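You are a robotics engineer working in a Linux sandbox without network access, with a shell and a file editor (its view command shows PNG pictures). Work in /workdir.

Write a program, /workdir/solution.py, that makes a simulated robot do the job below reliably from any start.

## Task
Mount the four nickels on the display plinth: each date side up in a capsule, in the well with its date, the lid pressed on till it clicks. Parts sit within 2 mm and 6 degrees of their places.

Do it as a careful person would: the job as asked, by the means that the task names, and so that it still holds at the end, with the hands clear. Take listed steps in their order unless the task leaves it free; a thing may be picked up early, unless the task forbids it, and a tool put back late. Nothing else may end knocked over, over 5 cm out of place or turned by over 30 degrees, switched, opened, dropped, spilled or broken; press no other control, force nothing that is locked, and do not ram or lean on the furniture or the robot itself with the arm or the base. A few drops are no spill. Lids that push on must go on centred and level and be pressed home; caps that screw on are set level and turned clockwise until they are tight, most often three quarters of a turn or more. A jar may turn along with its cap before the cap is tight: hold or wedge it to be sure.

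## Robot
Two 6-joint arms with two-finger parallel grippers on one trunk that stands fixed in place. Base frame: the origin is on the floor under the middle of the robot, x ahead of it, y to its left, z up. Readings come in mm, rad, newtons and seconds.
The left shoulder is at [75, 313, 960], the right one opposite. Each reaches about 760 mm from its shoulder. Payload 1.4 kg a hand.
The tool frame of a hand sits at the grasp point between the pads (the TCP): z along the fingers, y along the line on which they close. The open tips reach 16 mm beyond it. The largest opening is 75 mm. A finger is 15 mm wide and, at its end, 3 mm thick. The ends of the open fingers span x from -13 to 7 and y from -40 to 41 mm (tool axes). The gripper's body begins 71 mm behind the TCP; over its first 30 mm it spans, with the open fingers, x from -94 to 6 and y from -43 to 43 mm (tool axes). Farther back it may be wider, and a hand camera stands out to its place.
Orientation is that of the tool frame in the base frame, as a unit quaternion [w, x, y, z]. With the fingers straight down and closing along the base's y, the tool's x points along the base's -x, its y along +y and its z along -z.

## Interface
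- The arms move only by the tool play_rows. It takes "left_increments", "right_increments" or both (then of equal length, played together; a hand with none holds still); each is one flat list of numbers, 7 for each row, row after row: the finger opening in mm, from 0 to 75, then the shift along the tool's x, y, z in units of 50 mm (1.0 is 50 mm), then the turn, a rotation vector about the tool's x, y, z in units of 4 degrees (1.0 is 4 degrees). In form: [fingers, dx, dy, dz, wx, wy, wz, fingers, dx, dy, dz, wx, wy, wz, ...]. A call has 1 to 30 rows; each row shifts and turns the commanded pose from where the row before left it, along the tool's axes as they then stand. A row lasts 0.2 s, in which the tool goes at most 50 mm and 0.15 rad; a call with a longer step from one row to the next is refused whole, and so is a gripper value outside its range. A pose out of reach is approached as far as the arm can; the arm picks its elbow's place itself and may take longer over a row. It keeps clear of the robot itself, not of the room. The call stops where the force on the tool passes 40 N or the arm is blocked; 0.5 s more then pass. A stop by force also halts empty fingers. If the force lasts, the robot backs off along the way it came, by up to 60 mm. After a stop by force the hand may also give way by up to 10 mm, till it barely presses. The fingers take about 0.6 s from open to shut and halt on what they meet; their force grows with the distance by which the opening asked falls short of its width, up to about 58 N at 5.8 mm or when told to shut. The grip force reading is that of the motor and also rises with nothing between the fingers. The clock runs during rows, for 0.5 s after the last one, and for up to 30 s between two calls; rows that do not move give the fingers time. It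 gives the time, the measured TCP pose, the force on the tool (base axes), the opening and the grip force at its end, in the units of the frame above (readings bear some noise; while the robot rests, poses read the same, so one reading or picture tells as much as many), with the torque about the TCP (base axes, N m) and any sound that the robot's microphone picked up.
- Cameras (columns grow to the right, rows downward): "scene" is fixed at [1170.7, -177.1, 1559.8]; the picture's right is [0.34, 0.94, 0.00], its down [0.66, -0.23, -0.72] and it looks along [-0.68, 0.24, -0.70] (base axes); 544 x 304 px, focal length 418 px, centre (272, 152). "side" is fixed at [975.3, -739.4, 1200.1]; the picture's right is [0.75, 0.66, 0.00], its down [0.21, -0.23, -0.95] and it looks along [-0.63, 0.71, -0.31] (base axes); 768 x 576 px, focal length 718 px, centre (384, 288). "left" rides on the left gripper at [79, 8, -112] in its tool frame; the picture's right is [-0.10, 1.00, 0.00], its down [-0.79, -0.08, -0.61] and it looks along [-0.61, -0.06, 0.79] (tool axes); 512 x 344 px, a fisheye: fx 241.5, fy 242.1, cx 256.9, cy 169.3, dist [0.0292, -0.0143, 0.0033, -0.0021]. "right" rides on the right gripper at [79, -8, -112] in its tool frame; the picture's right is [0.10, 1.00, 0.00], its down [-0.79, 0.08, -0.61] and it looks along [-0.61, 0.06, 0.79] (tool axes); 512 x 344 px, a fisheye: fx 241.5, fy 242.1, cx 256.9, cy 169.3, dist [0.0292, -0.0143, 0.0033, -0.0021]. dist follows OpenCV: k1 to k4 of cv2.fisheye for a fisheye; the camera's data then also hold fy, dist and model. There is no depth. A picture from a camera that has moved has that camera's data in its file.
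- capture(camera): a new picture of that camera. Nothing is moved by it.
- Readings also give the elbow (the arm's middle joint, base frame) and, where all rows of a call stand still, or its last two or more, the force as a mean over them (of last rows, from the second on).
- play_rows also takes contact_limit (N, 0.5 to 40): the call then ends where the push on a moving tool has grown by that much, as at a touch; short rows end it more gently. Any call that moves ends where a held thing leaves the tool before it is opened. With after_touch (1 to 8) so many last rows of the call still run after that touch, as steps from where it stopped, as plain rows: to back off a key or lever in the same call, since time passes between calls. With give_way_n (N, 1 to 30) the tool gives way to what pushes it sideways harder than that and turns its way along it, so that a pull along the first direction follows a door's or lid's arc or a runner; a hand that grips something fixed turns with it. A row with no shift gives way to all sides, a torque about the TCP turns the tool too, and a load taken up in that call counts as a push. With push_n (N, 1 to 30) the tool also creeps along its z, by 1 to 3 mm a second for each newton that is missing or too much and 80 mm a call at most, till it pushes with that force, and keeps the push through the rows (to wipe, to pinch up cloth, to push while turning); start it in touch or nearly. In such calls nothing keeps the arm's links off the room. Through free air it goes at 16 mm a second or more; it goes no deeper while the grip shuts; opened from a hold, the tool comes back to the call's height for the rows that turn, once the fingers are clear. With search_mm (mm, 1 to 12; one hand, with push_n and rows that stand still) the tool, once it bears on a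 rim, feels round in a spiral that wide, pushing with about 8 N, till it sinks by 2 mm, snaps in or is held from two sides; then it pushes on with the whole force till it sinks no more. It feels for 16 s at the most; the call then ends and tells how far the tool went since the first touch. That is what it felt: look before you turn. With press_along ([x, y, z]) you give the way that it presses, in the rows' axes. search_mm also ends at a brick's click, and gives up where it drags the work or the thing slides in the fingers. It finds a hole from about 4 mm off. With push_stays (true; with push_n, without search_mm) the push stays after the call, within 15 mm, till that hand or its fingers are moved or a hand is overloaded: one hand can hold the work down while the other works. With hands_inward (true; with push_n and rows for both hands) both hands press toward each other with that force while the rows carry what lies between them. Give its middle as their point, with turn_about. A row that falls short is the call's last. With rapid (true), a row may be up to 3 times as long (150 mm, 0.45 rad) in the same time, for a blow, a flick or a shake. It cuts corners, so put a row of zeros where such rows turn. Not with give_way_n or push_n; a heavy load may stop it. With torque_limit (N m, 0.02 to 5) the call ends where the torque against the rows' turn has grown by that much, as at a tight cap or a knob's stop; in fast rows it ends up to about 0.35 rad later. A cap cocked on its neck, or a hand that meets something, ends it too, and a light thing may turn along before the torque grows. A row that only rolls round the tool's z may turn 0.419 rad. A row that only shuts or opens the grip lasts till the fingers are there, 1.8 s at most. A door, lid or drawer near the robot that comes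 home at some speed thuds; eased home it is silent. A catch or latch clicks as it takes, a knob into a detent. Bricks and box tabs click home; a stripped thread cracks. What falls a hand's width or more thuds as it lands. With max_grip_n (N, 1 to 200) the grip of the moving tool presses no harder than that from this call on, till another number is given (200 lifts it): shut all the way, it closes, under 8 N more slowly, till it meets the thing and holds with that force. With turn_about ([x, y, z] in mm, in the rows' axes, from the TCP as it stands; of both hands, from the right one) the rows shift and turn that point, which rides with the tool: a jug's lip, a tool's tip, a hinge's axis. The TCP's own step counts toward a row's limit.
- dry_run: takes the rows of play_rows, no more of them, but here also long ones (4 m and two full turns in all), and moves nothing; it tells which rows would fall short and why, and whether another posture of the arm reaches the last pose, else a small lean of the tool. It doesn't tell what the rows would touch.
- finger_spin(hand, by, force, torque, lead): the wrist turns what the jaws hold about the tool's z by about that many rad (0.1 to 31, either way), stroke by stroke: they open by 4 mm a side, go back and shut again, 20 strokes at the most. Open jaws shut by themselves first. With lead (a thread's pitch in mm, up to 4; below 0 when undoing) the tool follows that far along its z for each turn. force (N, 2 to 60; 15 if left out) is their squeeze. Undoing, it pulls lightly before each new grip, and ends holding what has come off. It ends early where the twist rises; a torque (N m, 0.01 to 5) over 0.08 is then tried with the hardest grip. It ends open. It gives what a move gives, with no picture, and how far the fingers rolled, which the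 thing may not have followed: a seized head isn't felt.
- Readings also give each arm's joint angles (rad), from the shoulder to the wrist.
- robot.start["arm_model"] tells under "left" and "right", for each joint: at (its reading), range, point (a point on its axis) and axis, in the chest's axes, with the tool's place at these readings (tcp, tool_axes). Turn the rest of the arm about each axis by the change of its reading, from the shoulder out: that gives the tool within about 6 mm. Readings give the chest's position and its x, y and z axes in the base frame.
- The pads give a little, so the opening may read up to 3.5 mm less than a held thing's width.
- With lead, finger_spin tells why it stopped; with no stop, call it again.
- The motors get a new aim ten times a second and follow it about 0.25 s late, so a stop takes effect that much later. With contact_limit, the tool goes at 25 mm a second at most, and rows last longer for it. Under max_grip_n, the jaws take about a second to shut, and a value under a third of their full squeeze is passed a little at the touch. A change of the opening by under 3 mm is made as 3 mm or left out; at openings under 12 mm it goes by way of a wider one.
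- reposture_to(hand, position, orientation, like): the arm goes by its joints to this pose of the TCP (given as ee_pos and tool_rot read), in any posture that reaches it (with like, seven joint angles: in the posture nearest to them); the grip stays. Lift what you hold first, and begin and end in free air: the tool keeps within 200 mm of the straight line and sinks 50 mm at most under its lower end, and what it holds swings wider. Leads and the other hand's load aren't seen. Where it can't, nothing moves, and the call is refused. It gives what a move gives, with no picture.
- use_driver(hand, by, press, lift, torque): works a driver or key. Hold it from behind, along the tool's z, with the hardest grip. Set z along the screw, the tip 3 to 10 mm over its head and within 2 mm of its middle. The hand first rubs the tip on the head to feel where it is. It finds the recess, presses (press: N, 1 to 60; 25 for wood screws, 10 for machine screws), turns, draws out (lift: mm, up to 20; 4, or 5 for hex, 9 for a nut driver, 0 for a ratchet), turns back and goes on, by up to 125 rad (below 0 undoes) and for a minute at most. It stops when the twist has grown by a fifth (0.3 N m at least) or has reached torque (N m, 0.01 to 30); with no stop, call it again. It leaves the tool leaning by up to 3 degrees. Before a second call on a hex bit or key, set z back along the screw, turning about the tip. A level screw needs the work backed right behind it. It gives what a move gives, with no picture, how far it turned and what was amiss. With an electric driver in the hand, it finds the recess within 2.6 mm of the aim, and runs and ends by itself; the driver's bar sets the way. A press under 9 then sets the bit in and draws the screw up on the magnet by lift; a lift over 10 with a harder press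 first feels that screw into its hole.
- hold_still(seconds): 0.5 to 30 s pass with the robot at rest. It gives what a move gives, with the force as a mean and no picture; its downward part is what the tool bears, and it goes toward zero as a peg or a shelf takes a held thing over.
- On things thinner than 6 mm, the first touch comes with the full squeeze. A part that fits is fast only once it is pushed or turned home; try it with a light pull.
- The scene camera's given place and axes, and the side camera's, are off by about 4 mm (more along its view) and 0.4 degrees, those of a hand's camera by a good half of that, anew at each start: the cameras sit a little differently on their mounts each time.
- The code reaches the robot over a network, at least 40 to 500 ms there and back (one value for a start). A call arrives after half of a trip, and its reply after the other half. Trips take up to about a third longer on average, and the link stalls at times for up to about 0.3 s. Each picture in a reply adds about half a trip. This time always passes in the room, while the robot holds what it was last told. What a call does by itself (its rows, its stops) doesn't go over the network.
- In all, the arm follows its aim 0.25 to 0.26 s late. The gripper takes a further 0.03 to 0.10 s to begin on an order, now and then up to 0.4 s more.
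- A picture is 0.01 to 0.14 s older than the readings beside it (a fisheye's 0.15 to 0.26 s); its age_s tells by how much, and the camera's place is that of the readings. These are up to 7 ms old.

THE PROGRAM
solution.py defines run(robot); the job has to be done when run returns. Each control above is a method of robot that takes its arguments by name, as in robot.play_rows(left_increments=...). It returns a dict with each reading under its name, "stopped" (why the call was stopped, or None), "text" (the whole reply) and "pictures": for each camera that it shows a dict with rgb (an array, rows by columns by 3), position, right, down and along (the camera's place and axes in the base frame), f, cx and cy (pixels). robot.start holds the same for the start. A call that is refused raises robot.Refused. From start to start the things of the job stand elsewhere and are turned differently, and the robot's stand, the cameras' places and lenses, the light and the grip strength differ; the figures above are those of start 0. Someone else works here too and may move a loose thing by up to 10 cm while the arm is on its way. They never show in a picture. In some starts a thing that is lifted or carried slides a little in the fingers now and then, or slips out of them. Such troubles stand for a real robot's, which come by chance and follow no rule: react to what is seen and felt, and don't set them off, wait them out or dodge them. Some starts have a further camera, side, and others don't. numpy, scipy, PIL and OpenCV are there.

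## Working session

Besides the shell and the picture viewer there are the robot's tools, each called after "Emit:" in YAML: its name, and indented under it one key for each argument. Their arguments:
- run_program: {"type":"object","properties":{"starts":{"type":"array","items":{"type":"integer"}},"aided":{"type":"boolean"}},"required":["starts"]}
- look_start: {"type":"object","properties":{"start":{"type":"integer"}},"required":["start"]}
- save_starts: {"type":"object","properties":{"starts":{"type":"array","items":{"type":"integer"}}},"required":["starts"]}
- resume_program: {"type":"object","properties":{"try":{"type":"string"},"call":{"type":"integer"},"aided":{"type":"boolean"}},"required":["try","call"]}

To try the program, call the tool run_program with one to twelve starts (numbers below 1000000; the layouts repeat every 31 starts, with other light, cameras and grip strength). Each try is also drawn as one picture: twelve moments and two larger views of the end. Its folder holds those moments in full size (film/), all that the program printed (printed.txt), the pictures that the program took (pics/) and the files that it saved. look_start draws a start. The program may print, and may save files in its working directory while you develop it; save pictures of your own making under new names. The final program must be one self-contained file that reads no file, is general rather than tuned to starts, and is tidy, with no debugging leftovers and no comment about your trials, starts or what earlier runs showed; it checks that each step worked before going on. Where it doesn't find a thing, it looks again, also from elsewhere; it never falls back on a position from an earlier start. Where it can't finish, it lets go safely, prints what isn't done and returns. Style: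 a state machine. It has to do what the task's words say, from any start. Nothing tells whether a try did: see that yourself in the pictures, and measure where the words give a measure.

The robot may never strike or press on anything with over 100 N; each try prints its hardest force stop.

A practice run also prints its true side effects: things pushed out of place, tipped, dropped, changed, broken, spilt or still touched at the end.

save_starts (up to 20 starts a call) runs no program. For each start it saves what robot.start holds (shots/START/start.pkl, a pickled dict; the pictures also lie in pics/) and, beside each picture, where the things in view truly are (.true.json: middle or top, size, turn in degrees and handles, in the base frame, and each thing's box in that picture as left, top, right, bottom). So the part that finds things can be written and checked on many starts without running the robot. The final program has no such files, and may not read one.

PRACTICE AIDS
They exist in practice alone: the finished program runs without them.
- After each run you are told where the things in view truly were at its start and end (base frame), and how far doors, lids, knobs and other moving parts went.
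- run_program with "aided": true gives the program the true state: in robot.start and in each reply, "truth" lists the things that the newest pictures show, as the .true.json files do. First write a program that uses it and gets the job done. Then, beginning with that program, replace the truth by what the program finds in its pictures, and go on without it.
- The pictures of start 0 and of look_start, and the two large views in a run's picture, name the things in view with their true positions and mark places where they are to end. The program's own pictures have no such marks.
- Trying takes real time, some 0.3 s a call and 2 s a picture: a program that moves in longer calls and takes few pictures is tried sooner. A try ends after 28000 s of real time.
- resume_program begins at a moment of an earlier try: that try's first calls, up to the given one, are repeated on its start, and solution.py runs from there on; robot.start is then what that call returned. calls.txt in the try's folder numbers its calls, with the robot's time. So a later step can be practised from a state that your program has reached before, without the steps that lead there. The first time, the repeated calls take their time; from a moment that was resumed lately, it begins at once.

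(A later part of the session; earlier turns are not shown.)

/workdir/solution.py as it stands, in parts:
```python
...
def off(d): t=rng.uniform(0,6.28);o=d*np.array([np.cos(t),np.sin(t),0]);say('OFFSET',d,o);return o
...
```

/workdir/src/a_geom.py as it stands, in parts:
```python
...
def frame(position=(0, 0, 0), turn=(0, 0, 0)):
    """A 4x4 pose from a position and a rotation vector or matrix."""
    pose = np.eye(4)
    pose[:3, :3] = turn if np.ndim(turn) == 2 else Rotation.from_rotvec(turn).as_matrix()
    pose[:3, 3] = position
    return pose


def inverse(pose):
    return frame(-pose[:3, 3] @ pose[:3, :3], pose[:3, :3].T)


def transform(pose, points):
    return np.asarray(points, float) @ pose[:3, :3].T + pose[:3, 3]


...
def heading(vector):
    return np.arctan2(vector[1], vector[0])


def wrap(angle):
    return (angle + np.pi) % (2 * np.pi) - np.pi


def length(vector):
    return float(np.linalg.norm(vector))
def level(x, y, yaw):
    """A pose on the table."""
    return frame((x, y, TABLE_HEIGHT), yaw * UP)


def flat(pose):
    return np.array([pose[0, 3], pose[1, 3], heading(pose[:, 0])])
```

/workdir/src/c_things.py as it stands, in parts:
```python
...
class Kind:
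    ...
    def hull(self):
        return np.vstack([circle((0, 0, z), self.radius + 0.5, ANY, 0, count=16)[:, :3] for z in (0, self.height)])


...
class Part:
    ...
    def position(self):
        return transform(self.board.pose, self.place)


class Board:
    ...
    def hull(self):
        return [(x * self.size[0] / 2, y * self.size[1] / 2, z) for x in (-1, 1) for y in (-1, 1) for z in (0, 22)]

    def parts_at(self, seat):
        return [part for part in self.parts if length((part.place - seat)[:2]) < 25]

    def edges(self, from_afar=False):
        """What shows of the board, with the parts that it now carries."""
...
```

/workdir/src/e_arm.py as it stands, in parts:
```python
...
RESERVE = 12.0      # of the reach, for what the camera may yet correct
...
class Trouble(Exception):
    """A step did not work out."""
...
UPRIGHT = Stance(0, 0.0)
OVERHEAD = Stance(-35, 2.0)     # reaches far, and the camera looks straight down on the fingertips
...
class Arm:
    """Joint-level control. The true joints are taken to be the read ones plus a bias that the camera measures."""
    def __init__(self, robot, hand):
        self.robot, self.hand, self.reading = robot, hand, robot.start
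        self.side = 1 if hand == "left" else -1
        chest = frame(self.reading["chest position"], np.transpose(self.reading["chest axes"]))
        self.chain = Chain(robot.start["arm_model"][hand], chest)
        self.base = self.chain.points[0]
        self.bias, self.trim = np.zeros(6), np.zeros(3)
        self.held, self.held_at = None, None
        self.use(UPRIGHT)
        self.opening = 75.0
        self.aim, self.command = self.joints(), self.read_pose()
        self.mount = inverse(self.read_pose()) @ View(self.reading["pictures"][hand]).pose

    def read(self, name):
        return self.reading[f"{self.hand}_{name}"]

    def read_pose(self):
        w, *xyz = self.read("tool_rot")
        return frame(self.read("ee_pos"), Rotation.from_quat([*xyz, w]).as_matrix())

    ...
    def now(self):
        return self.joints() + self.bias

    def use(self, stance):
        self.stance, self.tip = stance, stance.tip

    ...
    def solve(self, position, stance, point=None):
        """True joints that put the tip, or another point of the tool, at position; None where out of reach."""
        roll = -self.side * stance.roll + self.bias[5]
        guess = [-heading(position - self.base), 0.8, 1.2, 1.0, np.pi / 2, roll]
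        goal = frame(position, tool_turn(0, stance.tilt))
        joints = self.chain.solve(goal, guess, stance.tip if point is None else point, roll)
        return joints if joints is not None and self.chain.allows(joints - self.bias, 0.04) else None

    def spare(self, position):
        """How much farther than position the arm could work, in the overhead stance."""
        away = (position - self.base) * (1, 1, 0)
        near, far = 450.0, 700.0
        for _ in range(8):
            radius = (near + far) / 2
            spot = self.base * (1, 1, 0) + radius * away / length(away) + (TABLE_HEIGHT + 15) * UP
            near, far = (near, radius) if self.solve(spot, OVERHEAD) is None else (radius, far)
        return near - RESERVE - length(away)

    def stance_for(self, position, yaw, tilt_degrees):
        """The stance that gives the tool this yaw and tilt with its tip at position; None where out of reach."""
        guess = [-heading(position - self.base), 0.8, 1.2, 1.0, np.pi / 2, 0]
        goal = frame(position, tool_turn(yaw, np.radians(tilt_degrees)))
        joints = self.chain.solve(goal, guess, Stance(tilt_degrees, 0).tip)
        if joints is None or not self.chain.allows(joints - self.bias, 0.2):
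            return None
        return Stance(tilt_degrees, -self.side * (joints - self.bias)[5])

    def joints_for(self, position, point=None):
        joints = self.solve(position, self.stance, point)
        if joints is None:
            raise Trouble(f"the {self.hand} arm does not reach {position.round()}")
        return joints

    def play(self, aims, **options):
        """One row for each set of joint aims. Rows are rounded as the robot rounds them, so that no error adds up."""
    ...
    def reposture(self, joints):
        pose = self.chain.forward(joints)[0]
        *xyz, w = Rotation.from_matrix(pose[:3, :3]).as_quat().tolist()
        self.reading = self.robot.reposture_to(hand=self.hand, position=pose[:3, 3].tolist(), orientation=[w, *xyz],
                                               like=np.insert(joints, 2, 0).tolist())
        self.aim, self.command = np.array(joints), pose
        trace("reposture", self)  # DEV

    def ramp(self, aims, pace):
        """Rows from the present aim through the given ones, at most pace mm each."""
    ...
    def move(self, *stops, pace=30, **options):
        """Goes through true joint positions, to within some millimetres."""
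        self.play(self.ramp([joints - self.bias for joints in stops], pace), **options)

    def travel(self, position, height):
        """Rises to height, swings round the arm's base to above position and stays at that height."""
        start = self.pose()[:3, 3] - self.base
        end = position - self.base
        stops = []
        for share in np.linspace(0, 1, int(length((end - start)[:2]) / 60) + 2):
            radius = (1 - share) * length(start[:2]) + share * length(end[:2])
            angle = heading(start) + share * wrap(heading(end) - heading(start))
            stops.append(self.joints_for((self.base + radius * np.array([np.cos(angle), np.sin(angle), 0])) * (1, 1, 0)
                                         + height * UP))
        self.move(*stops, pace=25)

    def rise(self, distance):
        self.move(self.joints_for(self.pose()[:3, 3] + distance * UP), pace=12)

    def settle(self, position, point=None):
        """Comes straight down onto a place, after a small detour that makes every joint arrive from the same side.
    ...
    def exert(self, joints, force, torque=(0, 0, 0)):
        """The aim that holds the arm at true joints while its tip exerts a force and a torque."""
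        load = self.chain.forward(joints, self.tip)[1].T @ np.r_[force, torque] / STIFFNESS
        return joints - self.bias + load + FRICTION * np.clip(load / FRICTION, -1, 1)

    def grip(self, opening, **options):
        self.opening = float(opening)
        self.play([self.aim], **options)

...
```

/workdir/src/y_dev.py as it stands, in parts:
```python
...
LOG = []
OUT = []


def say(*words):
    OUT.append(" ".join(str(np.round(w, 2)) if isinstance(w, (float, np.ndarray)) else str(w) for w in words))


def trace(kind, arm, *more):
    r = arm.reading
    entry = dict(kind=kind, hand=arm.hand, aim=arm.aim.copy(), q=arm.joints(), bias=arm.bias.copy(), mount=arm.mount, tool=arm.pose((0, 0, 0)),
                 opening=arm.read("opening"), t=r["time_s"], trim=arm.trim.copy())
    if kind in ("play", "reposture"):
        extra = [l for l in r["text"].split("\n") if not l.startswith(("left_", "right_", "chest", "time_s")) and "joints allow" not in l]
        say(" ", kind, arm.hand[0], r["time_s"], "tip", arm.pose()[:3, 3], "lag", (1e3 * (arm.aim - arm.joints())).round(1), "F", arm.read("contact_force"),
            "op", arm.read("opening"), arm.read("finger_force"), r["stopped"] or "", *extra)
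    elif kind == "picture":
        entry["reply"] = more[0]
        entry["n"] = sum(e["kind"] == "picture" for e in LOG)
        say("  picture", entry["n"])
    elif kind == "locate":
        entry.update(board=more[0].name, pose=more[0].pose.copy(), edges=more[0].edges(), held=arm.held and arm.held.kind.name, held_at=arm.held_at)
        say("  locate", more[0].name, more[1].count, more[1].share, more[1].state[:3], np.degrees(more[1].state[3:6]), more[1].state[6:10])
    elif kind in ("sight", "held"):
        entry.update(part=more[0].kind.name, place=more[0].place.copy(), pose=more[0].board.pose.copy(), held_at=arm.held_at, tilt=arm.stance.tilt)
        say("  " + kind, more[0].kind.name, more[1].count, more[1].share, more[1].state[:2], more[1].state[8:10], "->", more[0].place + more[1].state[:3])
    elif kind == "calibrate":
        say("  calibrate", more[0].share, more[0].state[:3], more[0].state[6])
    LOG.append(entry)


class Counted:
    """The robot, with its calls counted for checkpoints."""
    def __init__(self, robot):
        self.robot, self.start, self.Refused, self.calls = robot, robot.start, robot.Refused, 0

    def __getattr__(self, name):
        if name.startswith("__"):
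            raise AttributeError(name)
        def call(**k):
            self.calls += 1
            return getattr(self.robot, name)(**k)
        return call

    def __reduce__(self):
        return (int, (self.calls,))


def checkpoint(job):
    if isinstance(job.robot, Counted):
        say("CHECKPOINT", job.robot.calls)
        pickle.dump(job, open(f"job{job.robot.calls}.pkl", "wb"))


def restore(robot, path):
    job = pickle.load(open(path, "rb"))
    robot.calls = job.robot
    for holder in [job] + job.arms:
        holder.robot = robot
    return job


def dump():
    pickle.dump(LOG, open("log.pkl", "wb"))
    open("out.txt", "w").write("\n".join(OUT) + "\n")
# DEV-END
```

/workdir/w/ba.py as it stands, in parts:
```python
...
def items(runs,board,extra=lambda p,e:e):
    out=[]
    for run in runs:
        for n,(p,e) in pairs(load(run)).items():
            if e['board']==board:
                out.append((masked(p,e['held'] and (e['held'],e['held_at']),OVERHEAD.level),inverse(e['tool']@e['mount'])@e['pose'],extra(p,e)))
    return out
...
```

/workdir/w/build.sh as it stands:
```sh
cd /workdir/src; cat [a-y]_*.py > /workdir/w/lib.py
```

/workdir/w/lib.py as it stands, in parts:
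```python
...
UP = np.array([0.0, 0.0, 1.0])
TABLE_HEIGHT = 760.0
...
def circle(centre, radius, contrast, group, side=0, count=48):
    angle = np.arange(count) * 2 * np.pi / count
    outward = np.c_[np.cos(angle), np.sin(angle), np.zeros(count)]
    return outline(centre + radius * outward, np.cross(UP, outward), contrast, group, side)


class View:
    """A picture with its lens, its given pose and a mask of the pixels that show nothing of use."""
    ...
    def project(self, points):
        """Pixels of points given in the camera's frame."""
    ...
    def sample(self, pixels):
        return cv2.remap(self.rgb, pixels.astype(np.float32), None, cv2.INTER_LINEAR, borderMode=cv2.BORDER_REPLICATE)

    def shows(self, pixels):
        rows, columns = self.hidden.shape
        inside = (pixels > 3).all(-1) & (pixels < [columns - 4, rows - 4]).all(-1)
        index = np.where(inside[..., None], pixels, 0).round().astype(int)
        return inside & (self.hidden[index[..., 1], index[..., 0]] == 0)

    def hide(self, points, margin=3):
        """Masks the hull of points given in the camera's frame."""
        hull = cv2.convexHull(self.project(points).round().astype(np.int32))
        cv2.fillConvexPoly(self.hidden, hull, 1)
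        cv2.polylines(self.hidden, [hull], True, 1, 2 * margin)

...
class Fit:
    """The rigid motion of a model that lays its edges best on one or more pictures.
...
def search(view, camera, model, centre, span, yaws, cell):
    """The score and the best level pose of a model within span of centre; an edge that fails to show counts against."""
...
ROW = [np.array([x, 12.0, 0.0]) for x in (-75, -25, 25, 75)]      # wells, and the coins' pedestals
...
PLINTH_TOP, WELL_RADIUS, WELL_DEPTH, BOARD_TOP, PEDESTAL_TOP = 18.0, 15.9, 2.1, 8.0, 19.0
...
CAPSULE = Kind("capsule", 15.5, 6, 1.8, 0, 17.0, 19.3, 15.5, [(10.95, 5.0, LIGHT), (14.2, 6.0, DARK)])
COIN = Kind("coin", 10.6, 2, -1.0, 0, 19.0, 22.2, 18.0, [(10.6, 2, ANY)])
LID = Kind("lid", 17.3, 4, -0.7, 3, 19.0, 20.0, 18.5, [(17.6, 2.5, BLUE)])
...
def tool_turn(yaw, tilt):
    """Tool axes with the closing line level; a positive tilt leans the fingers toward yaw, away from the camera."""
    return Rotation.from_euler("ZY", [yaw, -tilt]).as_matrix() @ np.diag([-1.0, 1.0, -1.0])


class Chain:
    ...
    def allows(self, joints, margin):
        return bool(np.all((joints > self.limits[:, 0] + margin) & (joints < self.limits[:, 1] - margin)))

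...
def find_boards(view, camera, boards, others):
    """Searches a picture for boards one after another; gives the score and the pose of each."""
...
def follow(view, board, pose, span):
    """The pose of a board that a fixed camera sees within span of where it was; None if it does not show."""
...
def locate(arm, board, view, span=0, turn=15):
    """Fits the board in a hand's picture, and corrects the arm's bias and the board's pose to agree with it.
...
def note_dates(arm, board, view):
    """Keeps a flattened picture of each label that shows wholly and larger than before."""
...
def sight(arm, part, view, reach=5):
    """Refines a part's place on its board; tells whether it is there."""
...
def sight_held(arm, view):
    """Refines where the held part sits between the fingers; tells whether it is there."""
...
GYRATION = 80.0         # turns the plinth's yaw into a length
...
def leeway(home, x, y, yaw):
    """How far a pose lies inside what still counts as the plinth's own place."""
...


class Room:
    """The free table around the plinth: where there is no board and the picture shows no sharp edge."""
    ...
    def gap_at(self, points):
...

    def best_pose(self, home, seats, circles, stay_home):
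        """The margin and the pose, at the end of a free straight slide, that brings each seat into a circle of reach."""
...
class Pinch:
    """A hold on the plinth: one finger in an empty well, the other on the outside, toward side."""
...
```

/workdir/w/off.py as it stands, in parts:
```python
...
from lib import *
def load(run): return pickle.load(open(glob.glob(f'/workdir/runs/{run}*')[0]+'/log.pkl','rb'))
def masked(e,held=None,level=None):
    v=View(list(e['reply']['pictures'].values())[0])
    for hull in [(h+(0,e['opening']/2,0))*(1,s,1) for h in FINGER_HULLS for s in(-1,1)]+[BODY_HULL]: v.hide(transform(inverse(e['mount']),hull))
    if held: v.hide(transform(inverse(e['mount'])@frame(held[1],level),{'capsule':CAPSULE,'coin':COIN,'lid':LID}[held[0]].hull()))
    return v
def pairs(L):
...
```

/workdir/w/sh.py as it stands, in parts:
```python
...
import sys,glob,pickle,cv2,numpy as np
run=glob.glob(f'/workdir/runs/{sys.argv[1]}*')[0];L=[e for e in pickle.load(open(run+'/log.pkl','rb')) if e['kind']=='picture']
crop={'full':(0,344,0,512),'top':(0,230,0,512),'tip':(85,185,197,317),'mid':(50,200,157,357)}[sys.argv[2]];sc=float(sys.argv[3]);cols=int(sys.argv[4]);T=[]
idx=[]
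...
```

```bash
cd /workdir; python - <<'E'
p='src/e_arm.py';s=open(p).read()
a=s.index("    def spare(self");b=s.index("    def stance_for")
s=s[:a]+'''    def measure_reach(self):
        """Finds how far from its base the arm can work in the overhead stance."""
        near, far = 450.0, 700.0
        for _ in range(8):
            radius = (near + far) / 2
            spot = (self.base[0] + radius, self.base[1], TABLE_HEIGHT + 15)
            near, far = (near, radius) if self.solve(np.array(spot), OVERHEAD) is None else (radius, far)
        self.reach = near - RESERVE

    def spare(self, position):
        return self.reach - length((position - self.base)[:2])

    def toward(self, position, radius):
        """The point nearest to position within radius of the arm's base."""
        away = (position - self.base) * (1, 1, 0)
        return position - away * max(0, 1 - radius / length(away))

'''+s[b:]
s=s.replace("""        self.mount = inverse(self.read_pose()) @ View(self.reading["pictures"][hand]).pose
""","""        self.mount = inverse(self.read_pose()) @ View(self.reading["pictures"][hand]).pose
        self.measure_reach()
""")
a=s.index("    def travel(self");b=s.index("    def rise(self")
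s=s[:a]+'''    def travel(self, position, height):
        """Rises to height and swings round the arm's base to above position, or as near to it as it reaches."""
        start, end = (self.toward(spot, self.reach - 10 if self.stance is OVERHEAD else np.inf) - self.base
                      for spot in (self.pose()[:3, 3], position))
        stops = []
        for share in np.linspace(0, 1, int(length((end - start)[:2]) / 60) + 2):
            radius = (1 - share) * length(start[:2]) + share * length(end[:2])
            angle = heading(start) + share * wrap(heading(end) - heading(start))
            stops.append(self.joints_for((self.base + radius * np.array([np.cos(angle), np.sin(angle), 0])) * (1, 1, 0)
                                         + height * UP))
        self.move(*stops, pace=25)

'''+s[b:]
s=s.replace('''    def rise(self, distance):
        self.move(self.joints_for(self.pose()[:3, 3] + distance * UP), pace=12)
''','''    def rise(self, height):
        """Goes straight up to height."""
        self.move(self.joints_for(self.pose()[:3, 3] * (1, 1, 0) + height * UP), pace=12)
''')
open(p,'w').write(s)
E
cat > src/h_job.py <<'E'


# ------------------------------------------------------------------ the job

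CARRY_HEIGHT = TABLE_HEIGHT + 58
STROKE = 14.0           # of the plinth, between two looks


class Well:
    def __init__(self, seat):
        self.seat, self.coin, self.stack, self.clicked = seat, None, [], False

    def wants(self):
        return (CAPSULE, COIN, LID, None)[len(self.stack)]


class Errand:
    """One part's way with one arm: to a well, or to a place where the other arm can take it over."""

    def __init__(self, arm, part, board, place, well=None):
        self.arm, self.part, self.board, self.place, self.well = arm, part, board, place, well


class Job:
    """The state machine: each state is a method that gives the next one."""

    def __init__(self, robot):
        self.robot = robot
        self.arms = [Arm(robot, "left"), Arm(robot, "right")]
        self.boards = [Board(name) for name in ("plinth", "coin", "capsule", "lid")]
        self.plinth, self.coin_board = self.boards[:2]
        self.wells = [Well(seat) for seat in ROW]
        self.seen = {}          # the boards' poses as the scene camera gives them
        self.home = self.handle = self.active = self.errand = None

    # ---- moving about

    def retract(self, arm):
        arm.travel(arm.toward(arm.pose()[:3, 3], 440), max(CARRY_HEIGHT, arm.pose()[2, 3]))
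        arm.rise(TABLE_HEIGHT + 150)

    def park(self):
        arm, self.active = self.active, None
        if arm:
            self.retract(arm)
            arm.use(UPRIGHT)
            arm.move(arm.joints_for(np.array([250, arm.base[1] + 20 * arm.side, TABLE_HEIGHT + 200])))

    def ready(self, arm, stance):
        """Parks the other arm and brings this one into a stance."""
        if self.active is not arm:
            self.park()
        elif arm.stance is not stance:
            self.retract(arm)
        self.active = arm
        if arm.stance is not stance:
            away = (arm.pose()[:3, 3] - arm.base) * (1, 1, 0)
            arm.use(stance)
            arm.move(arm.joints_for(arm.base * (1, 1, 0) + away * 420 / length(away) + (TABLE_HEIGHT + 130) * UP))

    def look(self, arm, board, span=0):
        view = arm.view()
        bare = view.hidden.copy()
        if arm.held:
            view.hide(transform(inverse(arm.mount) @ frame(arm.held_at, arm.stance.level), arm.held.kind.hull()))
        if not (locate(arm, board, view, span) or locate(arm, board, view, 130, 180)):
            raise Trouble(f"the {board.name} board is not seen")
        note_dates(arm, board, view)
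        view.hidden = bare
        return view

    def visit(self, arm, board, place):
        """Brings the tip over a place of a board and sees where the board is."""
        for _ in range(3):
            expected = transform(board.pose, place)
            arm.travel(expected, CARRY_HEIGHT)
            view = self.look(arm, board, 110)
            if length(transform(board.pose, place) - expected) < 25:
                return view
        raise Trouble(f"the {board.name} board keeps moving")

    def steer(self, arm, board, place, across, heights, point=None):
        """Settles until the camera sees the tip, or another point of the tool, near enough to a place of the board."""
        def near():
            miss[:] = arm.pose(point)[:3, 3] - transform(board.pose, place)
            say("MISS", miss @ board.pose[:3, :3])  # DEV
            return length(miss[:2]) < across + slack and heights[0] - slack < miss[2] < heights[1] + slack

        miss = np.zeros(3)
        for slack in np.arange(14) * 0.05:
            arm.settle(transform(board.pose, place), point)
            view = self.look(arm, board) if near() else None
            found = view is not None and near()
            arm.trim -= (0.5 if slack else 0.8) * miss * (1, 1, not heights[0] < miss[2] < heights[1] or across > 3)
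            if found:
                return view
        raise Trouble("the hand does not settle")

    def picture(self, camera):
        reply = self.robot.capture(camera=camera)
        trace("picture", self.arms[0], reply)  # DEV
        return View(reply["pictures"][camera])

    def spare(self, position):
        return max(arm.spare(position) for arm in self.arms)

    def well_spare(self, well):
        return self.spare(transform(self.plinth.pose, well.seat))

    # ---- states: finding things

    def survey(self):
        view = View(self.robot.start["pictures"]["scene"])
        orders = (self.boards, self.boards[:2] + self.boards[:1:-1])
        found = max((find_boards(view, view.pose, order, []) for order in orders),
                    key=lambda found: sum(score for score, _ in found.values()))
        for board, (score, pose) in found.items():
            board.pose = self.seen[board] = pose
        return self.calibrate

    def calibrate(self):
        for arm in self.arms:
            arm.reposture(arm.joints_for(np.array([260, arm.base[1] + 20 * arm.side, TABLE_HEIGHT + 195])))
            arm.calibrate()
        return self.read_dates

    def read_dates(self):
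        """Pairs each well with the coin whose label looks the same."""
        for board in (self.coin_board, self.plinth):
            arm = max(self.arms, key=lambda arm: arm.spare(board.pose[:3, 3]))
            self.ready(arm, OVERHEAD)
            arm.opening = 75.0
            for k in (1, 2, 0, 3):
                if board.dates[k][0] < 0.9:
                    self.visit(arm, board, board.labels[k] + (0, 35, 0))
        if any(patch is None for _, patch in self.plinth.dates + self.coin_board.dates):
            return self.decide
        likeness = np.array([[cv2.matchTemplate(coin, well[6:-6, 8:-8], cv2.TM_CCOEFF_NORMED).max()
                              for _, coin in self.coin_board.dates] for _, well in self.plinth.dates])
        orders = sorted(itertools.permutations(range(len(ROW))), key=lambda order: -likeness[range(len(ROW)), order].sum())
        say("DATES", orders[0], likeness, [round(s, 1) for s, _ in self.plinth.dates + self.coin_board.dates])  # DEV
        pickle.dump((self.plinth.dates, self.coin_board.dates), open("dates.pkl", "wb"))  # DEV
        for well, k in zip(self.wells, orders[0]):
            well.coin = self.coin_board.parts[k]
        return self.decide

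    # ---- states: choosing the next step

    def decide(self):
        for arm in self.arms:
            arm.measure_reach()
        waiting = [well for well in self.wells if not well.clicked]
        say("DECIDE", [round(arm.reach) for arm in self.arms], [round(self.well_spare(well)) for well in self.wells])  # DEV
        if not waiting:
            return self.finish
        astray = self.home is not None and leeway(self.home, *flat(self.seen[self.plinth])) < 2
        work = [well for well in waiting if well is not self.handle or not (astray or self.well_spare(well) < 0)]
        if not work or any(self.well_spare(well) < (-5 if well.stack else 0) for well in work):
            return self.slide
        if self.wells[0].coin is None:
            return self.read_dates
        self.errand = min((option for well in work for option in self.options(well)), key=lambda option: option[0])[1]
        return self.pick

    def options(self, well):
        """The errands that bring the well's next part to it or nearer, each with its rank."""
        kind, target = well.wants(), transform(self.plinth.pose, well.seat)
        mounted = [part for other in self.wells for part in other.stack]
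        parts = [well.coin] if kind is COIN else [part for board in self.boards for part in board.parts if part.kind is kind]
        for part, arm in itertools.product(parts, self.arms):
            covered = any(other.place[2] + other.kind.hollow > part.place[2] + 1 for other in part.board.parts_at(part.place)
                          if other is not part)
            if part in mounted or covered or arm.spare(part.position()) < -5:
                continue
            ease = (arm is not self.active, self.well_spare(well), -arm.spare(part.position()))
            if arm.spare(target) > -5:
                yield (part.board.name == kind.name, *ease), Errand(arm, part, self.plinth, well.seat + kind.ends * UP, well)
                continue
            for seat in ROW:
                shared = min(other.spare(transform(self.coin_board.pose, seat)) for other in self.arms)
                below = self.coin_board.parts_at(seat)
                if shared > 0 and (not below or kind is not COIN and all(other.kind is COIN for other in below)):
                    top = PEDESTAL_TOP + sum(other.kind.height for other in below)
                    yield (2 + len(below), *ease, -shared), Errand(arm, part, self.coin_board, seat + (top - kind.hollow) * UP)

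    # ---- states: handling parts

    def pick(self):
        arm, part = self.errand.arm, self.errand.part
        kind, board = part.kind, part.board
        say("PICK", kind.name, arm.hand, board.name, part.place, "spare", arm.spare(part.position()))  # DEV
        self.ready(arm, OVERHEAD)
        arm.opening = 2 * kind.radius + 11
        sight(arm, part, self.visit(arm, board, part.place))
        if not sight(arm, part, self.steer(arm, board, part.place + (kind.height + 7) * UP, 4, (-4, 4))):
            raise Trouble(f"the {kind.name} is not seen")
        sight(arm, part, self.steer(arm, board, part.place + kind.grip * UP, 1.5, (-0.8, 0.6)))
        arm.grip(0, max_grip_n=20)
        if abs(arm.read("opening") + 1 - 2 * kind.radius) > 2.5:
            raise Trouble(f"the {kind.name} is not gripped")
        arm.held_at = transform(inverse(arm.pose((0, 0, 0))), part.position()) * (1, 0, 1)
        say("HELD", arm.stance.level.T @ (arm.held_at - arm.tip), arm.read("opening"))  # DEV
        arm.held = part
        board.parts.remove(part)
        arm.rise(CARRY_HEIGHT)
        return self.put

    def put(self):
        errand = self.errand
        arm, part, board, well = errand.arm, errand.part, errand.board, errand.well
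        place = errand.place.copy()
        if well and well.stack:
            place[:2] = well.stack[0].place[:2]
        above_tip = (arm.stance.level.T @ (arm.held_at - arm.tip))[2]
        release = np.r_[place[:2], part.kind.released + above_tip if well else place[2] + 0.7]
        say("PUT", part.kind.name, arm.hand, board.name, release, "spare", arm.spare(transform(board.pose, place)))  # DEV
        sight_held(arm, self.visit(arm, board, place))
        sight_held(arm, self.steer(arm, board, release + 9 * UP, 4, (-4, 4), arm.held_at))
        self.steer(arm, board, release, 0.5 if well else 1.2, (-1.2, 1.0), arm.held_at)
        arm.grip(2 * part.kind.radius + 7)
        arm.held, part.board, part.place = None, board, place
        board.parts.append(part)
        arm.rise(CARRY_HEIGHT - 15)
        return self.check

    def check(self):
        errand = self.errand
        arm, part, well = errand.arm, errand.part, errand.well
        aimed = part.place.copy()
        there = sight(arm, part, self.look(arm, errand.board))
        say("CHECK", part.kind.name, there, part.place - aimed, truth(part))  # DEV
        if well:
            well.stack.append(part)
            if part.kind is LID:
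                return self.press
        return self.decide

    def press(self):
        arm, well = self.errand.arm, self.errand.well
        arm.opening = 3.0
        top = np.r_[well.stack[0].place[:2], LID.ends + LID.height]
        self.steer(arm, self.plinth, top + 10 * UP, 4, (-4, 4))
        self.steer(arm, self.plinth, top + 4 * UP, 1.0, (-1.5, 1.5))
        joints = arm.joints_for(transform(self.plinth.pose, top))
        way = 0.4 * arm.pose()[:3, 2] * (1, 1, 0) - UP
        for force in (2, 6, 10, 13, 16, 18):
            aim = arm.exert(joints, force * way)
            arm.play(arm.ramp([aim], 6) + [aim])
            if "snap" in arm.reading["text"] or "click" in arm.reading["text"]:
                well.clicked = True
                break
        say("PRESS", force, well.clicked, (1e3 * (arm.aim - arm.joints())).round())  # DEV
        arm.move(joints, pace=10)
        arm.rise(CARRY_HEIGHT - 15)
        there = sight(arm, well.stack[-1], self.look(arm, self.plinth))
        say("PRESSED", there, well.stack[-1].place[:2] - well.seat[:2], truth(well.stack[-1]))  # DEV
        if not well.clicked:
            raise Trouble("the lid does not click")
        return self.decide

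    # ---- states: sliding the plinth

    def slide(self):
        """Slides the plinth to where the arms reach the wells that wait; if they can, near its own place."""
        plinth = self.plinth
        self.park()
        view = self.picture("scene")
        for board in self.boards:
            pose = follow(view, board, self.seen[board], 120)
            self.seen[board] = board.pose if pose is None else pose
        room = Room(view, self.seen)
        self.home = room.start if self.home is None else self.home
        offset = (self.seen[plinth] - plinth.pose)[:3, 3]
        circles = [(arm.base + offset, arm.reach) for arm in self.arms]
        waiting = [well for well in self.wells if not well.clicked]
        empty = [well for well in waiting if not well.stack]
        margin, goal = room.best_pose(self.home, [well.seat for well in waiting], circles, True)
        if margin < 6 and len(waiting) > 1:
            self.handle = self.handle or max(empty, key=lambda well: self.spare(transform(level(*self.home), well.seat)))
            margin, goal = room.best_pose(self.home, [well.seat for well in waiting if well is not self.handle], circles, False)
        say("SLIDE", margin, (goal - room.start) * (1, 1, 57.3), "offset", offset)  # DEV
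        if margin < 0:
            raise Trouble("there is no room to slide the plinth into reach")
        path = [frame(-offset) @ level(*pose) for pose in np.linspace(room.start, goal, 7)]
        pinch, stance = self.choose_pinch(empty, path, room)
        arm = pinch.arm
        self.ready(arm, stance)
        arm.opening = pinch.width + 20
        self.visit(arm, plinth, pinch.place)
        self.steer(arm, plinth, pinch.place + 13 * UP, 4, (-4, 4))
        self.steer(arm, plinth, pinch.place + 5 * UP, 2.5, (-2, 2))
        aim = arm.exert(arm.joints_for(transform(plinth.pose, pinch.place)), -1.5 * UP)
        arm.play(arm.ramp([aim], 6) + [aim])
        arm.grip(0, max_grip_n=30)
        say("PINCH", arm.hand, pinch.place, pinch.width, np.degrees(stance.tilt), stance.roll, arm.read("opening"))  # DEV
        self.tow(arm, pinch, goal)
        arm.move(arm.now(), pace=10)
        arm.grip(pinch.width + 14)
        arm.rise(CARRY_HEIGHT)
        self.look(arm, plinth, 60)
        return self.decide

    def choose_pinch(self, empty, path, room):
        """The hold that lasts longest along the path, and the stance that takes it."""
        best = ((0,), None, None)
        for arm, well, tilt in itertools.product(self.arms, empty, (42, 46, 36)):
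            for side in [(0, -1, 0)] + [(np.sign(well.seat[0]), 0, 0)] * (well in self.wells[::len(ROW) - 1]):
                pinch = Pinch(arm, well.seat, np.array(side, float), self.plinth)
                stances = list(itertools.takewhile(bool, (pinch.stance(pose, tilt) for pose in path)))
                if len(stances) > 1 and room.gap_at(transform(level(*room.start), pinch.outside)) > 0:
                    merit = (len(stances), pinch.width > 20, tilt == 42, -abs(stances[0].roll))
                    best = max(best, (merit, pinch, stances[0]), key=lambda option: option[0])
        if best[1] is None:
            raise Trouble("the plinth is out of reach")
        return best[1:]

    def tow(self, arm, pinch, goal):
        """Draws the held plinth straight toward goal, stroke by stroke, for as long as the arm can follow."""
        def left():
            gap = goal - flat(self.seen[self.plinth])
            return np.r_[gap[:2], GYRATION * wrap(gap[2])]

        plinth, pull, whole = self.plinth, 5.5, left()
        height, yaw = arm.pose()[2, 3], heading(arm.pose()[:3, 2]) - flat(plinth.pose)[2]
        for _ in range(int(length(whole) / 7) + 6):
            before = left()
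            if length(before) < 4 or not -7 < arm.read("opening") - pinch.width < 4:
                break
            step = before - whole * max(0, (before @ whole / length(whole) - STROKE) / length(whole))
            way, hand = step / length(step), arm.pose()
            pose = level(*flat(plinth.pose) + step / (1, 1, GYRATION))
            target = pose @ inverse(plinth.pose) @ hand
            joints = arm.chain.solve(frame((*target[:2, 3], height), tool_turn(heading(target[:3, 2]), arm.stance.tilt)),
                                     arm.now(), arm.tip)
            if joints is None or not arm.chain.allows(joints - arm.bias, 0.2):
                break
            force = pull * way * (1, 1, 0)
            torque = (pull * GYRATION * way[2] + np.cross(plinth.pose[:3, 3] - hand[:3, 3], force)[2]) * UP
            aim = arm.exert(joints, force, torque)
            arm.play(arm.ramp([aim], 8) + [aim])
            seen = follow(self.picture("scene"), plinth, self.seen[plinth], 40)
            if seen is None:
                raise Trouble("the plinth is not seen")
            plinth.pose = level(*flat(plinth.pose) + flat(seen) - flat(self.seen[plinth]))
            self.seen[plinth] = seen
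            say("TOW", pull, step, before - left(), "twist", np.degrees(wrap(heading(arm.pose()[:3, 2]) - flat(plinth.pose)[2] - yaw)),  # DEV
                "z", arm.pose()[2, 3] - height, arm.read("opening"), (1e3 * (arm.aim - arm.joints())).round())  # DEV
            pull = np.clip(pull + 0.1 * (step - (before - left())) @ way, 3, 9)

    # ---- states: the end

    def finish(self):
        self.park()
        say("DONE")  # DEV
        return None
E
python - <<'E'
p='/workdir/src/y_dev.py';s=open(p).read()
s=s.replace('''        entry["reply"] = more[0]
''','''        entry["reply"] = more[0]
        TRUTH[:] = [more[0].get("truth")]
''').replace("OUT = []\n","OUT = []\nTRUTH = [None]\n")
s=s.replace('''class Counted:''','''def truth(part):
    """(dz, tilt) of the true thing of the part's kind nearest to where it is believed to be, and its offset from the plinth's well."""
    t = TRUTH[0]
    if not t:
        return ""
    t = t["things"] if isinstance(t, dict) else t
    key = {"capsule": "coin capsule", "coin": "nickel", "lid": "capsule lid"}[part.kind.name]
    c = [x for x in t if key in x["name"]]
    if not c:
        return "truth: none"
    x = min(c, key=lambda x: length(x["centre"] - part.position()))
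    p = [x for x in t if x["name"] == "display plinth"]
    o = ""
    if p and part.board.name == "plinth":
        o = (transform(inverse(level(*p[0]["centre"][:2], np.radians(p[0]["yaw"]))), x["centre"]) - min(ROW, key=lambda r: length(r - part.place)))[:2].round(1)
    return f"truth {x['name']} z {x['centre'][2] - 760} tilt {x.get('tilt')} {o}"


class Counted:''')
s=s.replace('''def checkpoint(job):
    if isinstance(job.robot, Counted):
        say("CHECKPOINT", job.robot.calls)
        pickle.dump(job, open(f"job{job.robot.calls}.pkl", "wb"))''','''def checkpoint(job, state=None):
    if isinstance(job.robot, Counted):
        say("@", job.robot.calls, state and state.__name__)
        job.resume = state and state.__name__
        pickle.dump(job, open(f"job{job.robot.calls}.pkl", "wb"))''')
s=s.replace('''def dump():
    pickle.dump(LOG, open("log.pkl", "wb"))''','''def dump():
    for e in LOG:
        if "reply" in e:
            e["reply"] = dict(pictures={k: dict(p, rgb=cv2.imencode(".jpg", p["rgb"], [1, 97, cv2.IMWRITE_JPEG_SAMPLING_FACTOR, 0x111111])[1]) for k, p in e["reply"]["pictures"].items()},
                              truth=e["reply"].get("truth"))
    pickle.dump(LOG, open("log.pkl", "wb"))''')
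open(p,'w').write(s)
p='/workdir/w/off.py';s=open(p).read()
s=s.replace("def load(run): return pickle.load(open(glob.glob(f'/workdir/runs/{run}*')[0]+'/log.pkl','rb'))","""def load(run):
    L=pickle.load(open(sorted(glob.glob(f'/workdir/runs/{run}*'),key=len)[0]+'/log.pkl','rb'))
    for e in L:
        for p in e.get('reply',{}).get('pictures',{}).values():
            if p['rgb'].ndim<3:p['rgb']=cv2.imdecode(p['rgb'],1)
    return L""")
open(p,'w').write(s)
p='/workdir/w/sh.py';s=open(p).read()
s=s.replace("run=glob.glob(f'/workdir/runs/{sys.argv[1]}*')[0];L=[e for e in pickle.load(open(run+'/log.pkl','rb')) if e['kind']=='picture']","from off import load\nL=[e for e in load(sys.argv[1]) if e['kind']=='picture']")
open(p,'w').write(s)
E
cat > w/drv.py <<'E'
import traceback
def run(robot):
    robot=Counted(robot)
    try:
        job=restore(robot,RESUME) if RESUME else Job(robot)
        state=getattr(job,job.resume) if RESUME else job.survey
        while state:
            if state.__name__ in('pick','put','check','press','slide','read_dates'):checkpoint(job,state)
            state=state()
    except Exception: say(traceback.format_exc()[-700:]);print(traceback.format_exc()[-200:])
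    finally: dump()
E
cat > w/mk.sh <<'E'
# dev build: sh w/mk.sh [checkpoint path]
cd /workdir; sh w/build.sh; (echo "import sys; sys.path.insert(0,'/workdir/w')"; echo "from lib import *"; echo "RESUME='$1'"; cat w/drv.py) > solution.py
E
cat > w/e.sh <<'E'
# events of a run: sh w/e.sh RUNPREFIX [pattern]
for d in /workdir/runs/$1*; do echo "== $d"; awk '/^  picture/{n=$2;next} /^@/{c=$2;next} /^MISS/{m++;l=$0;next} /^  (play|reposture)/{if($0~/stopped|heard/){sub(/lag.*\] F/,"F");print "   " substr($0,1,200)};next} /^  /{if($0~/^  (locate|sight|held|follow|calibrate)/)next} {if(m){$0=$0 " (" m " " substr(l,5) ")"};m=0;gsub(/  +/," ");gsub(/\[ /,"[");print "@" c "/" n " " $0}' $d/out.txt | grep -a "${2:-.}" | cut -c1-220; done
E
sh w/mk.sh; df -h /workdir | tail -1
```

```text
/dev/vda        252G  2.2G   79G   3% /
```

Emit:
run_program:
  starts: [2]
  aided: true

```text
start 2: the program ran to its end; ended at 59 s after 32 calls; force stops 0; side effects: none; picture: runs/020_start2/film.png
truly, at the start (base frame, mm): display plinth middle [673.0, -46.0, 769.0], turned -13.0 degrees; coin capsule middle [427.0, 153.0, 780.0], turned -81.0 degrees; old nickel middle [466.0, -28.0, 780.0], turned -117.0 degrees; coin capsule middle [435.0, 98.0, 780.0], turned -81.0 degrees; dark war nickel middle [472.0, -128.0, 780.0], turned -92.0 degrees; coin capsule middle [486.0, 162.0, 780.0], turned -81.0 degrees; shiny nickel middle [464.0, 22.0, 780.0], turned -67.0 degrees; coin capsule middle [494.0, 107.0, 780.0], turned -81.0 degrees; modern nickel middle [469.0, -78.0, 780.0], turned -42.0 degrees; capsule lid middle [521.0, -215.0, 781.0], turned -106.0 degrees; capsule lid middle [505.0, -269.0, 781.0], turned -106.0 degrees; capsule lid middle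 [578.0, -232.0, 781.0], turned -106.0 degrees; capsule lid middle [562.0, -286.0, 781.0], turned -106.0 degrees; find board middle [456.0, -54.0, 769.0], turned -87.0 degrees; lid board middle [542.0, -251.0, 771.0], turned -106.0 degrees; capsule board middle [460.0, 130.0, 768.0], turned -81.0 degrees
truly, at the end (base frame, mm): display plinth middle [673.0, -46.0, 769.0], turned -13.0 degrees; coin capsule middle [427.0, 153.0, 780.0], turned -81.0 degrees; old nickel middle [466.0, -28.0, 780.0], turned -117.0 degrees; coin capsule middle [435.0, 98.0, 780.0], turned -81.0 degrees; dark war nickel middle [472.0, -128.0, 780.0], turned -92.0 degrees; coin capsule middle [486.0, 162.0, 780.0], turned -81.0 degrees; shiny nickel middle [464.0, 22.0, 780.0], turned -67.0 degrees; coin capsule middle [494.0, 107.0, 780.0], turned -81.0 degrees; modern nickel middle [469.0, -78.0, 780.0], turned -42.0 degrees; capsule lid middle [521.0, -215.0, 781.0], turned -106.0 degrees; capsule lid middle [505.0, -269.0, 781.0], turned -106.0 degrees; capsule lid middle [578.0, -232.0, 781.0], turned -106.0 degrees; capsule lid middle [562.0, -286.0, 781.0], turned -106.0 degrees; find board middle [456.0, -54.0, 769.0], turned -87.0 degrees; coin case lid middle [719.0, 135.0, 785.0], turned to -0.0 degrees (shut 0.0, open 105.0); coin case middle [720.0, 135.0, 770.0], turned -90.0 degrees
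truly, parts that move: coin case lid turns from 0 (shut) to 105 (open) degrees: -0 at the start, -0 to -0 on the way, -0 at the end; scale power button slides from 0 (shut) to 2 (open) mm: -0 at the start, -0 to -0 on the way, -0 at the end
ne 812, in visit
    view = self.look(arm, board, 110)
  File "/workdir/w/lib.py", line 802, in look
    raise Trouble(f"the {board.name} board is not seen")
lib.Trouble: the plinth board is not seen
```

```bash
cd /workdir; sh w/e.sh 020
```

```text
== /workdir/runs/020_start2
@14/10 DATES (1, 3, 0, 2) [[0.5 0.68 0.67 0.74]
@14/10  [0.75 0.8 0.81 0.92]
@14/10  [0.95 0.82 0.86 0.74]
@14/10  [0.8 0.76 0.81 0.72]] [1.2, 1.2, 1.0, 0.9, 1.1, 1.2, 1.2, 1.2]
@14/10 DECIDE [601, 596] [-21, -60, -101, -143]
@25/11 SLIDE 12.0 [-96. -32. -57.] offset [-0.7 -2.73 0. ]
@25/12 Traceback (most recent call last):
@25/12  File "solution.py", line 12, in run
@25/12  state=state()
@25/12  File "/workdir/w/lib.py", line 1024, in slide
@25/12  self.visit(arm, plinth, pinch.place)
@25/12  ~~~~~~~~~~^^^^^^^^^^^^^^^^^^^^^^^^^^
@25/12  File "/workdir/w/lib.py", line 812, in visit
@25/12  view = self.look(arm, board, 110)
@25/12  File "/workdir/w/lib.py", line 802, in look
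@25/12  raise Trouble(f"the {board.name} board is not seen")
@25/12 lib.Trouble: the plinth board is not seen
@25/12 
```

```bash
cd /workdir; tail -18 runs/020_start2/out.txt | head -8 | cut -c1-200; cd w; python sh.py 020 full 1 3 6 8 9 10 12 11 2>/dev/null || python sh.py 020 full 1 3 6 7 8 9 10 12; python - <<'E'
import pickle,cv2,numpy as np
a,b=pickle.load(open('/workdir/runs/020_start2/dates.pkl','rb'))
n=lambda p:cv2.normalize(p,None,0,255,cv2.NORM_MINMAX).astype(np.uint8)
im=np.vstack([np.hstack([n(p) for _,p in r]) for r in(a,b)]);im=cv2.cvtColor(cv2.resize(im,None,fx=2,fy=2),cv2.COLOR_GRAY2BGR)
m=cv2.imread('m.png');cv2.imwrite('m.png',np.vstack([m,np.pad(im,((0,0),(0,m.shape[1]-im.shape[1]),(0,0)))]))
E
```

```text
SLIDE 12.0 [-96. -32. -57.] offset [-0.7  -2.73  0.  ]
  play l 52.4 tip [480.03 343.56 895.89] lag [  3.5   6.8  14.1 -12.8  10.3   5.3] F [1.4, 0.6, 1.8] op 74.5 0.1 
  play l 58.4 tip [604.91 -52.52 821.79] lag [  3.7  24.2 -39.8  29.6   1.2  -5.7] F [-8.0, 6.3, -0.2] op 55.6 0.1 
  picture 12
  locate plinth 82 0.22 [-4.96  1.93 -2.91] [ 1.33 -2.73  0.34] [ 0.07  0.02  0.11 -0.01]
  locate plinth 82 0.22 [-4.96  1.93 -2.91] [ 1.33 -2.73  0.34] [ 0.07  0.02  0.11 -0.01]
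Traceback (most recent call last):
  File "solution.py", line 12, in run
```

View /workdir/w/m.png

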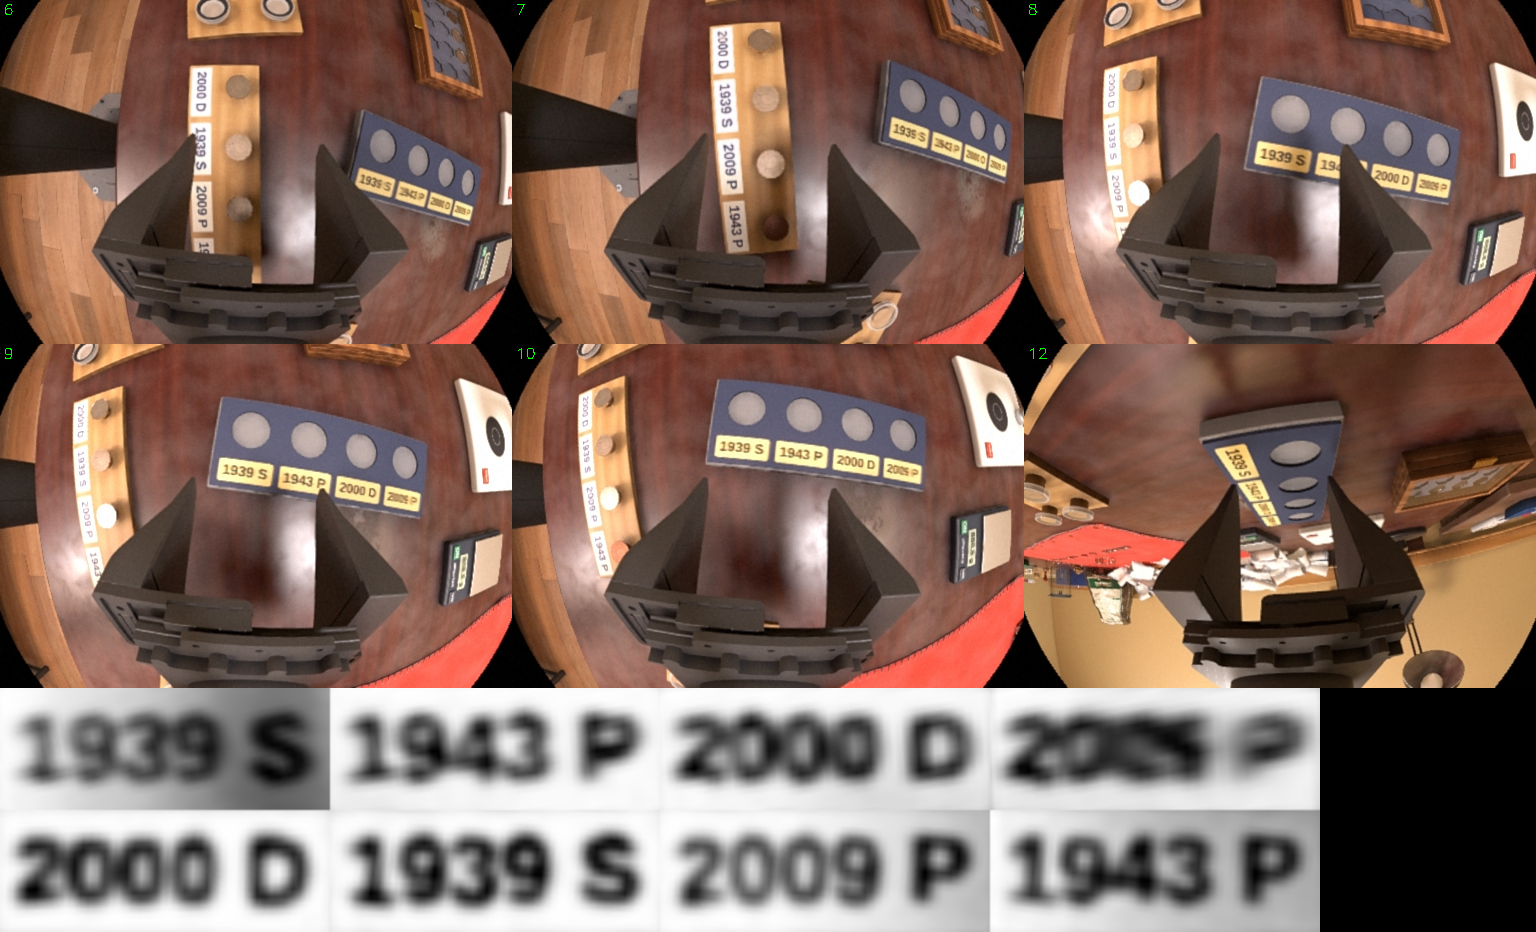

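```bash
cd /workdir/w; cat > q1.py <<'E'
from off import *
import time
L=load('020');p,e=pairs(L)[12];v=masked(p);P=Board('plinth');P.pose=e['pose']
tip=np.array([6.3,0,15.3])
for rise in (0,):
  for pitch in(-9,-6,-3,0,3,6,9):
    for roll in (-4,0,4):
      cam=e['tool']@frame(tip,np.radians([0,pitch,roll]))@frame(-tip)@e['mount'];t=time.time()
      sc,seen=search(v,cam,P.edges(),P.pose[:3,3],110,heading(P.pose[:,0])+np.radians(np.arange(-15,16,3)),3.0);t=time.time()-t
      f=Fit([(v,P.edges(),inverse(cam)@seen)],[8,8,8,.03,.03,.05],(9,7,5,3,2,2),transform(inverse(seen),transform(e['tool'],tip)))
      print(pitch,roll,round(sc,2),(seen-P.pose)[:2,3].round(),f.count,round(f.share,2),f.state[:3].round(1),np.degrees(f.state[3:6]).round(1),round(t,2))
E
python q1.py
```

```text
-9 -4 0.0 [ 69. -84.] 94 0.21 [ 7.9 -6.1 -4. ] [ 3.2 -2.5  1.3] 0.07
-9 0 -0.02 [ 66. -87.] 98 0.22 [ 6.6 -7.3 -5.8] [ 2.1 -1.5  1.4] 0.06
-9 4 0.02 [  0. -87.] 100 0.22 [ 4.5 -0.  -2.1] [ 0.8 -0.3  0.6] 0.06
-6 -4 -0.01 [-42. -24.] 68 0.16 [-15.7   2.    7.2] [0.6 0.1 1.1] 0.05
-6 0 0.01 [  0. -81.] 97 0.22 [-3.8 -2.5 -0.5] [-0.3 -1.4  2.7] 0.04
-6 4 0.07 [ 42. -99.] 77 0.18 [ 3.8 -0.4 -4.5] [-0.3 -0.8 -0.2] 0.04
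-3 -4 0.02 [ 39. -90.] 92 0.21 [ 5.  -2.4 -0.7] [1.7 0.2 0.4] 0.04
-3 0 0.04 [ 42. -93.] 92 0.21 [8.4 4.7 1.3] [ 1.9  1.9 -3.4] 0.06
-3 4 0.05 [ 33. -93.] 90 0.21 [9.4 4.5 1. ] [ 1.8  2.6 -3.4] 0.06
0 -4 0.1 [ 51. -87.] 87 0.23 [-6.3 -1.  -3.4] [ 1.1 -2.9  1. ] 0.06
0 0 0.12 [ 42. -90.] 81 0.21 [-5.6  2.4 -2.5] [ 1.2 -2.6  0.3] 0.06
0 4 0.14 [ 33. -90.] 75 0.2 [-0.6 -6.3 -6.2] [-0.6 -2.9  2.4] 0.06
3 -4 0.14 [ 33. -81.] 85 0.22 [6.2 0.9 0.6] [-0.6  0.6 -0.7] 0.06
3 0 0.14 [ 27. -81.] 75 0.2 [ 7.5 -1.4 -1.2] [-0.7  0.4 -0.7] 0.05
3 4 0.15 [ 57. -93.] 87 0.24 [ 9.5 -3.6 -1.1] [ 0.2  1.3 -0.3] 0.06
6 -4 0.12 [ 36. -78.] 74 0.19 [ 12.6  -5.  -13. ] [ 2.3 -2.5 -0.5] 0.06
6 0 0.12 [ 54. -84.] 73 0.2 [ 2.  -8.9 -5.6] [ 1.3 -1.7  2. ] 0.06
6 4 0.13 [ 21. -81.] 74 0.2 [ 11.9  -9.1 -10.2] [ 0.7 -1.2  1.7] 0.07
9 -4 0.15 [ 27. -72.] 74 0.2 [ 7.9 -2.6 -5.2] [ 0.4 -0.7 -0.9] 0.06
9 0 0.15 [ 21. -75.] 70 0.19 [ 9.5 -3.  -4.1] [ 0.6 -0.1 -0.5] 0.06
9 4 0.16 [ 57. -87.] 91 0.24 [-0.8 -0.7 -2.8] [ 1.2 -2.1  0.6] 0.06
```

```bash
cd /workdir/w; cat > q1.py <<'E'
from off import *
L=load('020');p,e=pairs(L)[12];v=masked(p);P=Board('plinth');P.pose=e['pose']
tip=np.array([6.3,0,15.3]);cam=e['tool']@e['mount'];T=[]
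im=v.lens['rgb'][...,::-1].copy()
for q in v.project(transform(inverse(cam)@P.pose,P.edges()[:,:3])):cv2.circle(im,tuple(q.round().astype(int).tolist()),0,(0,255,0))
x,y=np.meshgrid(P.pose[0,3]+260-np.arange(344)*1.3,P.pose[1,3]+260-np.arange(400)*1.3,indexing='ij');px=v.project(transform(inverse(cam),np.stack([x,y,x*0+778],-1)))
r=v.sample(px)[...,::-1].clip(0,255).astype(np.uint8);r[~v.shows(px)]//=2;r=r.copy()
for q in transform(P.pose,P.edges()[:,:3]):cv2.circle(r,(int((P.pose[1,3]+260-q[1])/1.3),int((P.pose[0,3]+260-q[0])/1.3)),0,(0,255,0))
cv2.imwrite('m.png',cv2.resize(np.hstack([im,r]),None,fx=1.5,fy=1.5))
print(cam[:3,3],e['bias'],np.degrees(flat(P.pose)[2]))
for sp in(20,40,60):
  sc,seen=search(v,cam,P.edges(),P.pose[:3,3],sp,heading(P.pose[:,0])+np.radians(np.arange(-15,16,3)),3.0)
  f=Fit([(v,P.edges(),inverse(cam)@seen)],[8,8,8,.03,.03,.05],(9,7,5,3,2,2),transform(inverse(seen),transform(e['tool'],tip)))
  print(round(sc,2),flat(seen)-flat(P.pose),f.count,round(f.share,2),f.state[:3].round(1),np.degrees(f.state[3:6]).round(1))
E
python q1.py
```

```text
[471.79 -16.49 866.46] [0. 0. 0. 0. 0. 0.] -12.136528342820986
-0.04 [ 12.   -12.     0.16] 64 0.15 [-7.5 -5.4 -0.4] [ 1.2 -1.3  1.4]
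-0.01 [ 12.   -30.    -0.05] 68 0.15 [ 6.4 -0.1 -4. ] [ 0.4 -0.3 -2.7]
-0.01 [-43.5  -10.5    0.21] 51 0.12 [-3.3  0.1  1.9] [-2.2 -0.7 -1.8]
```

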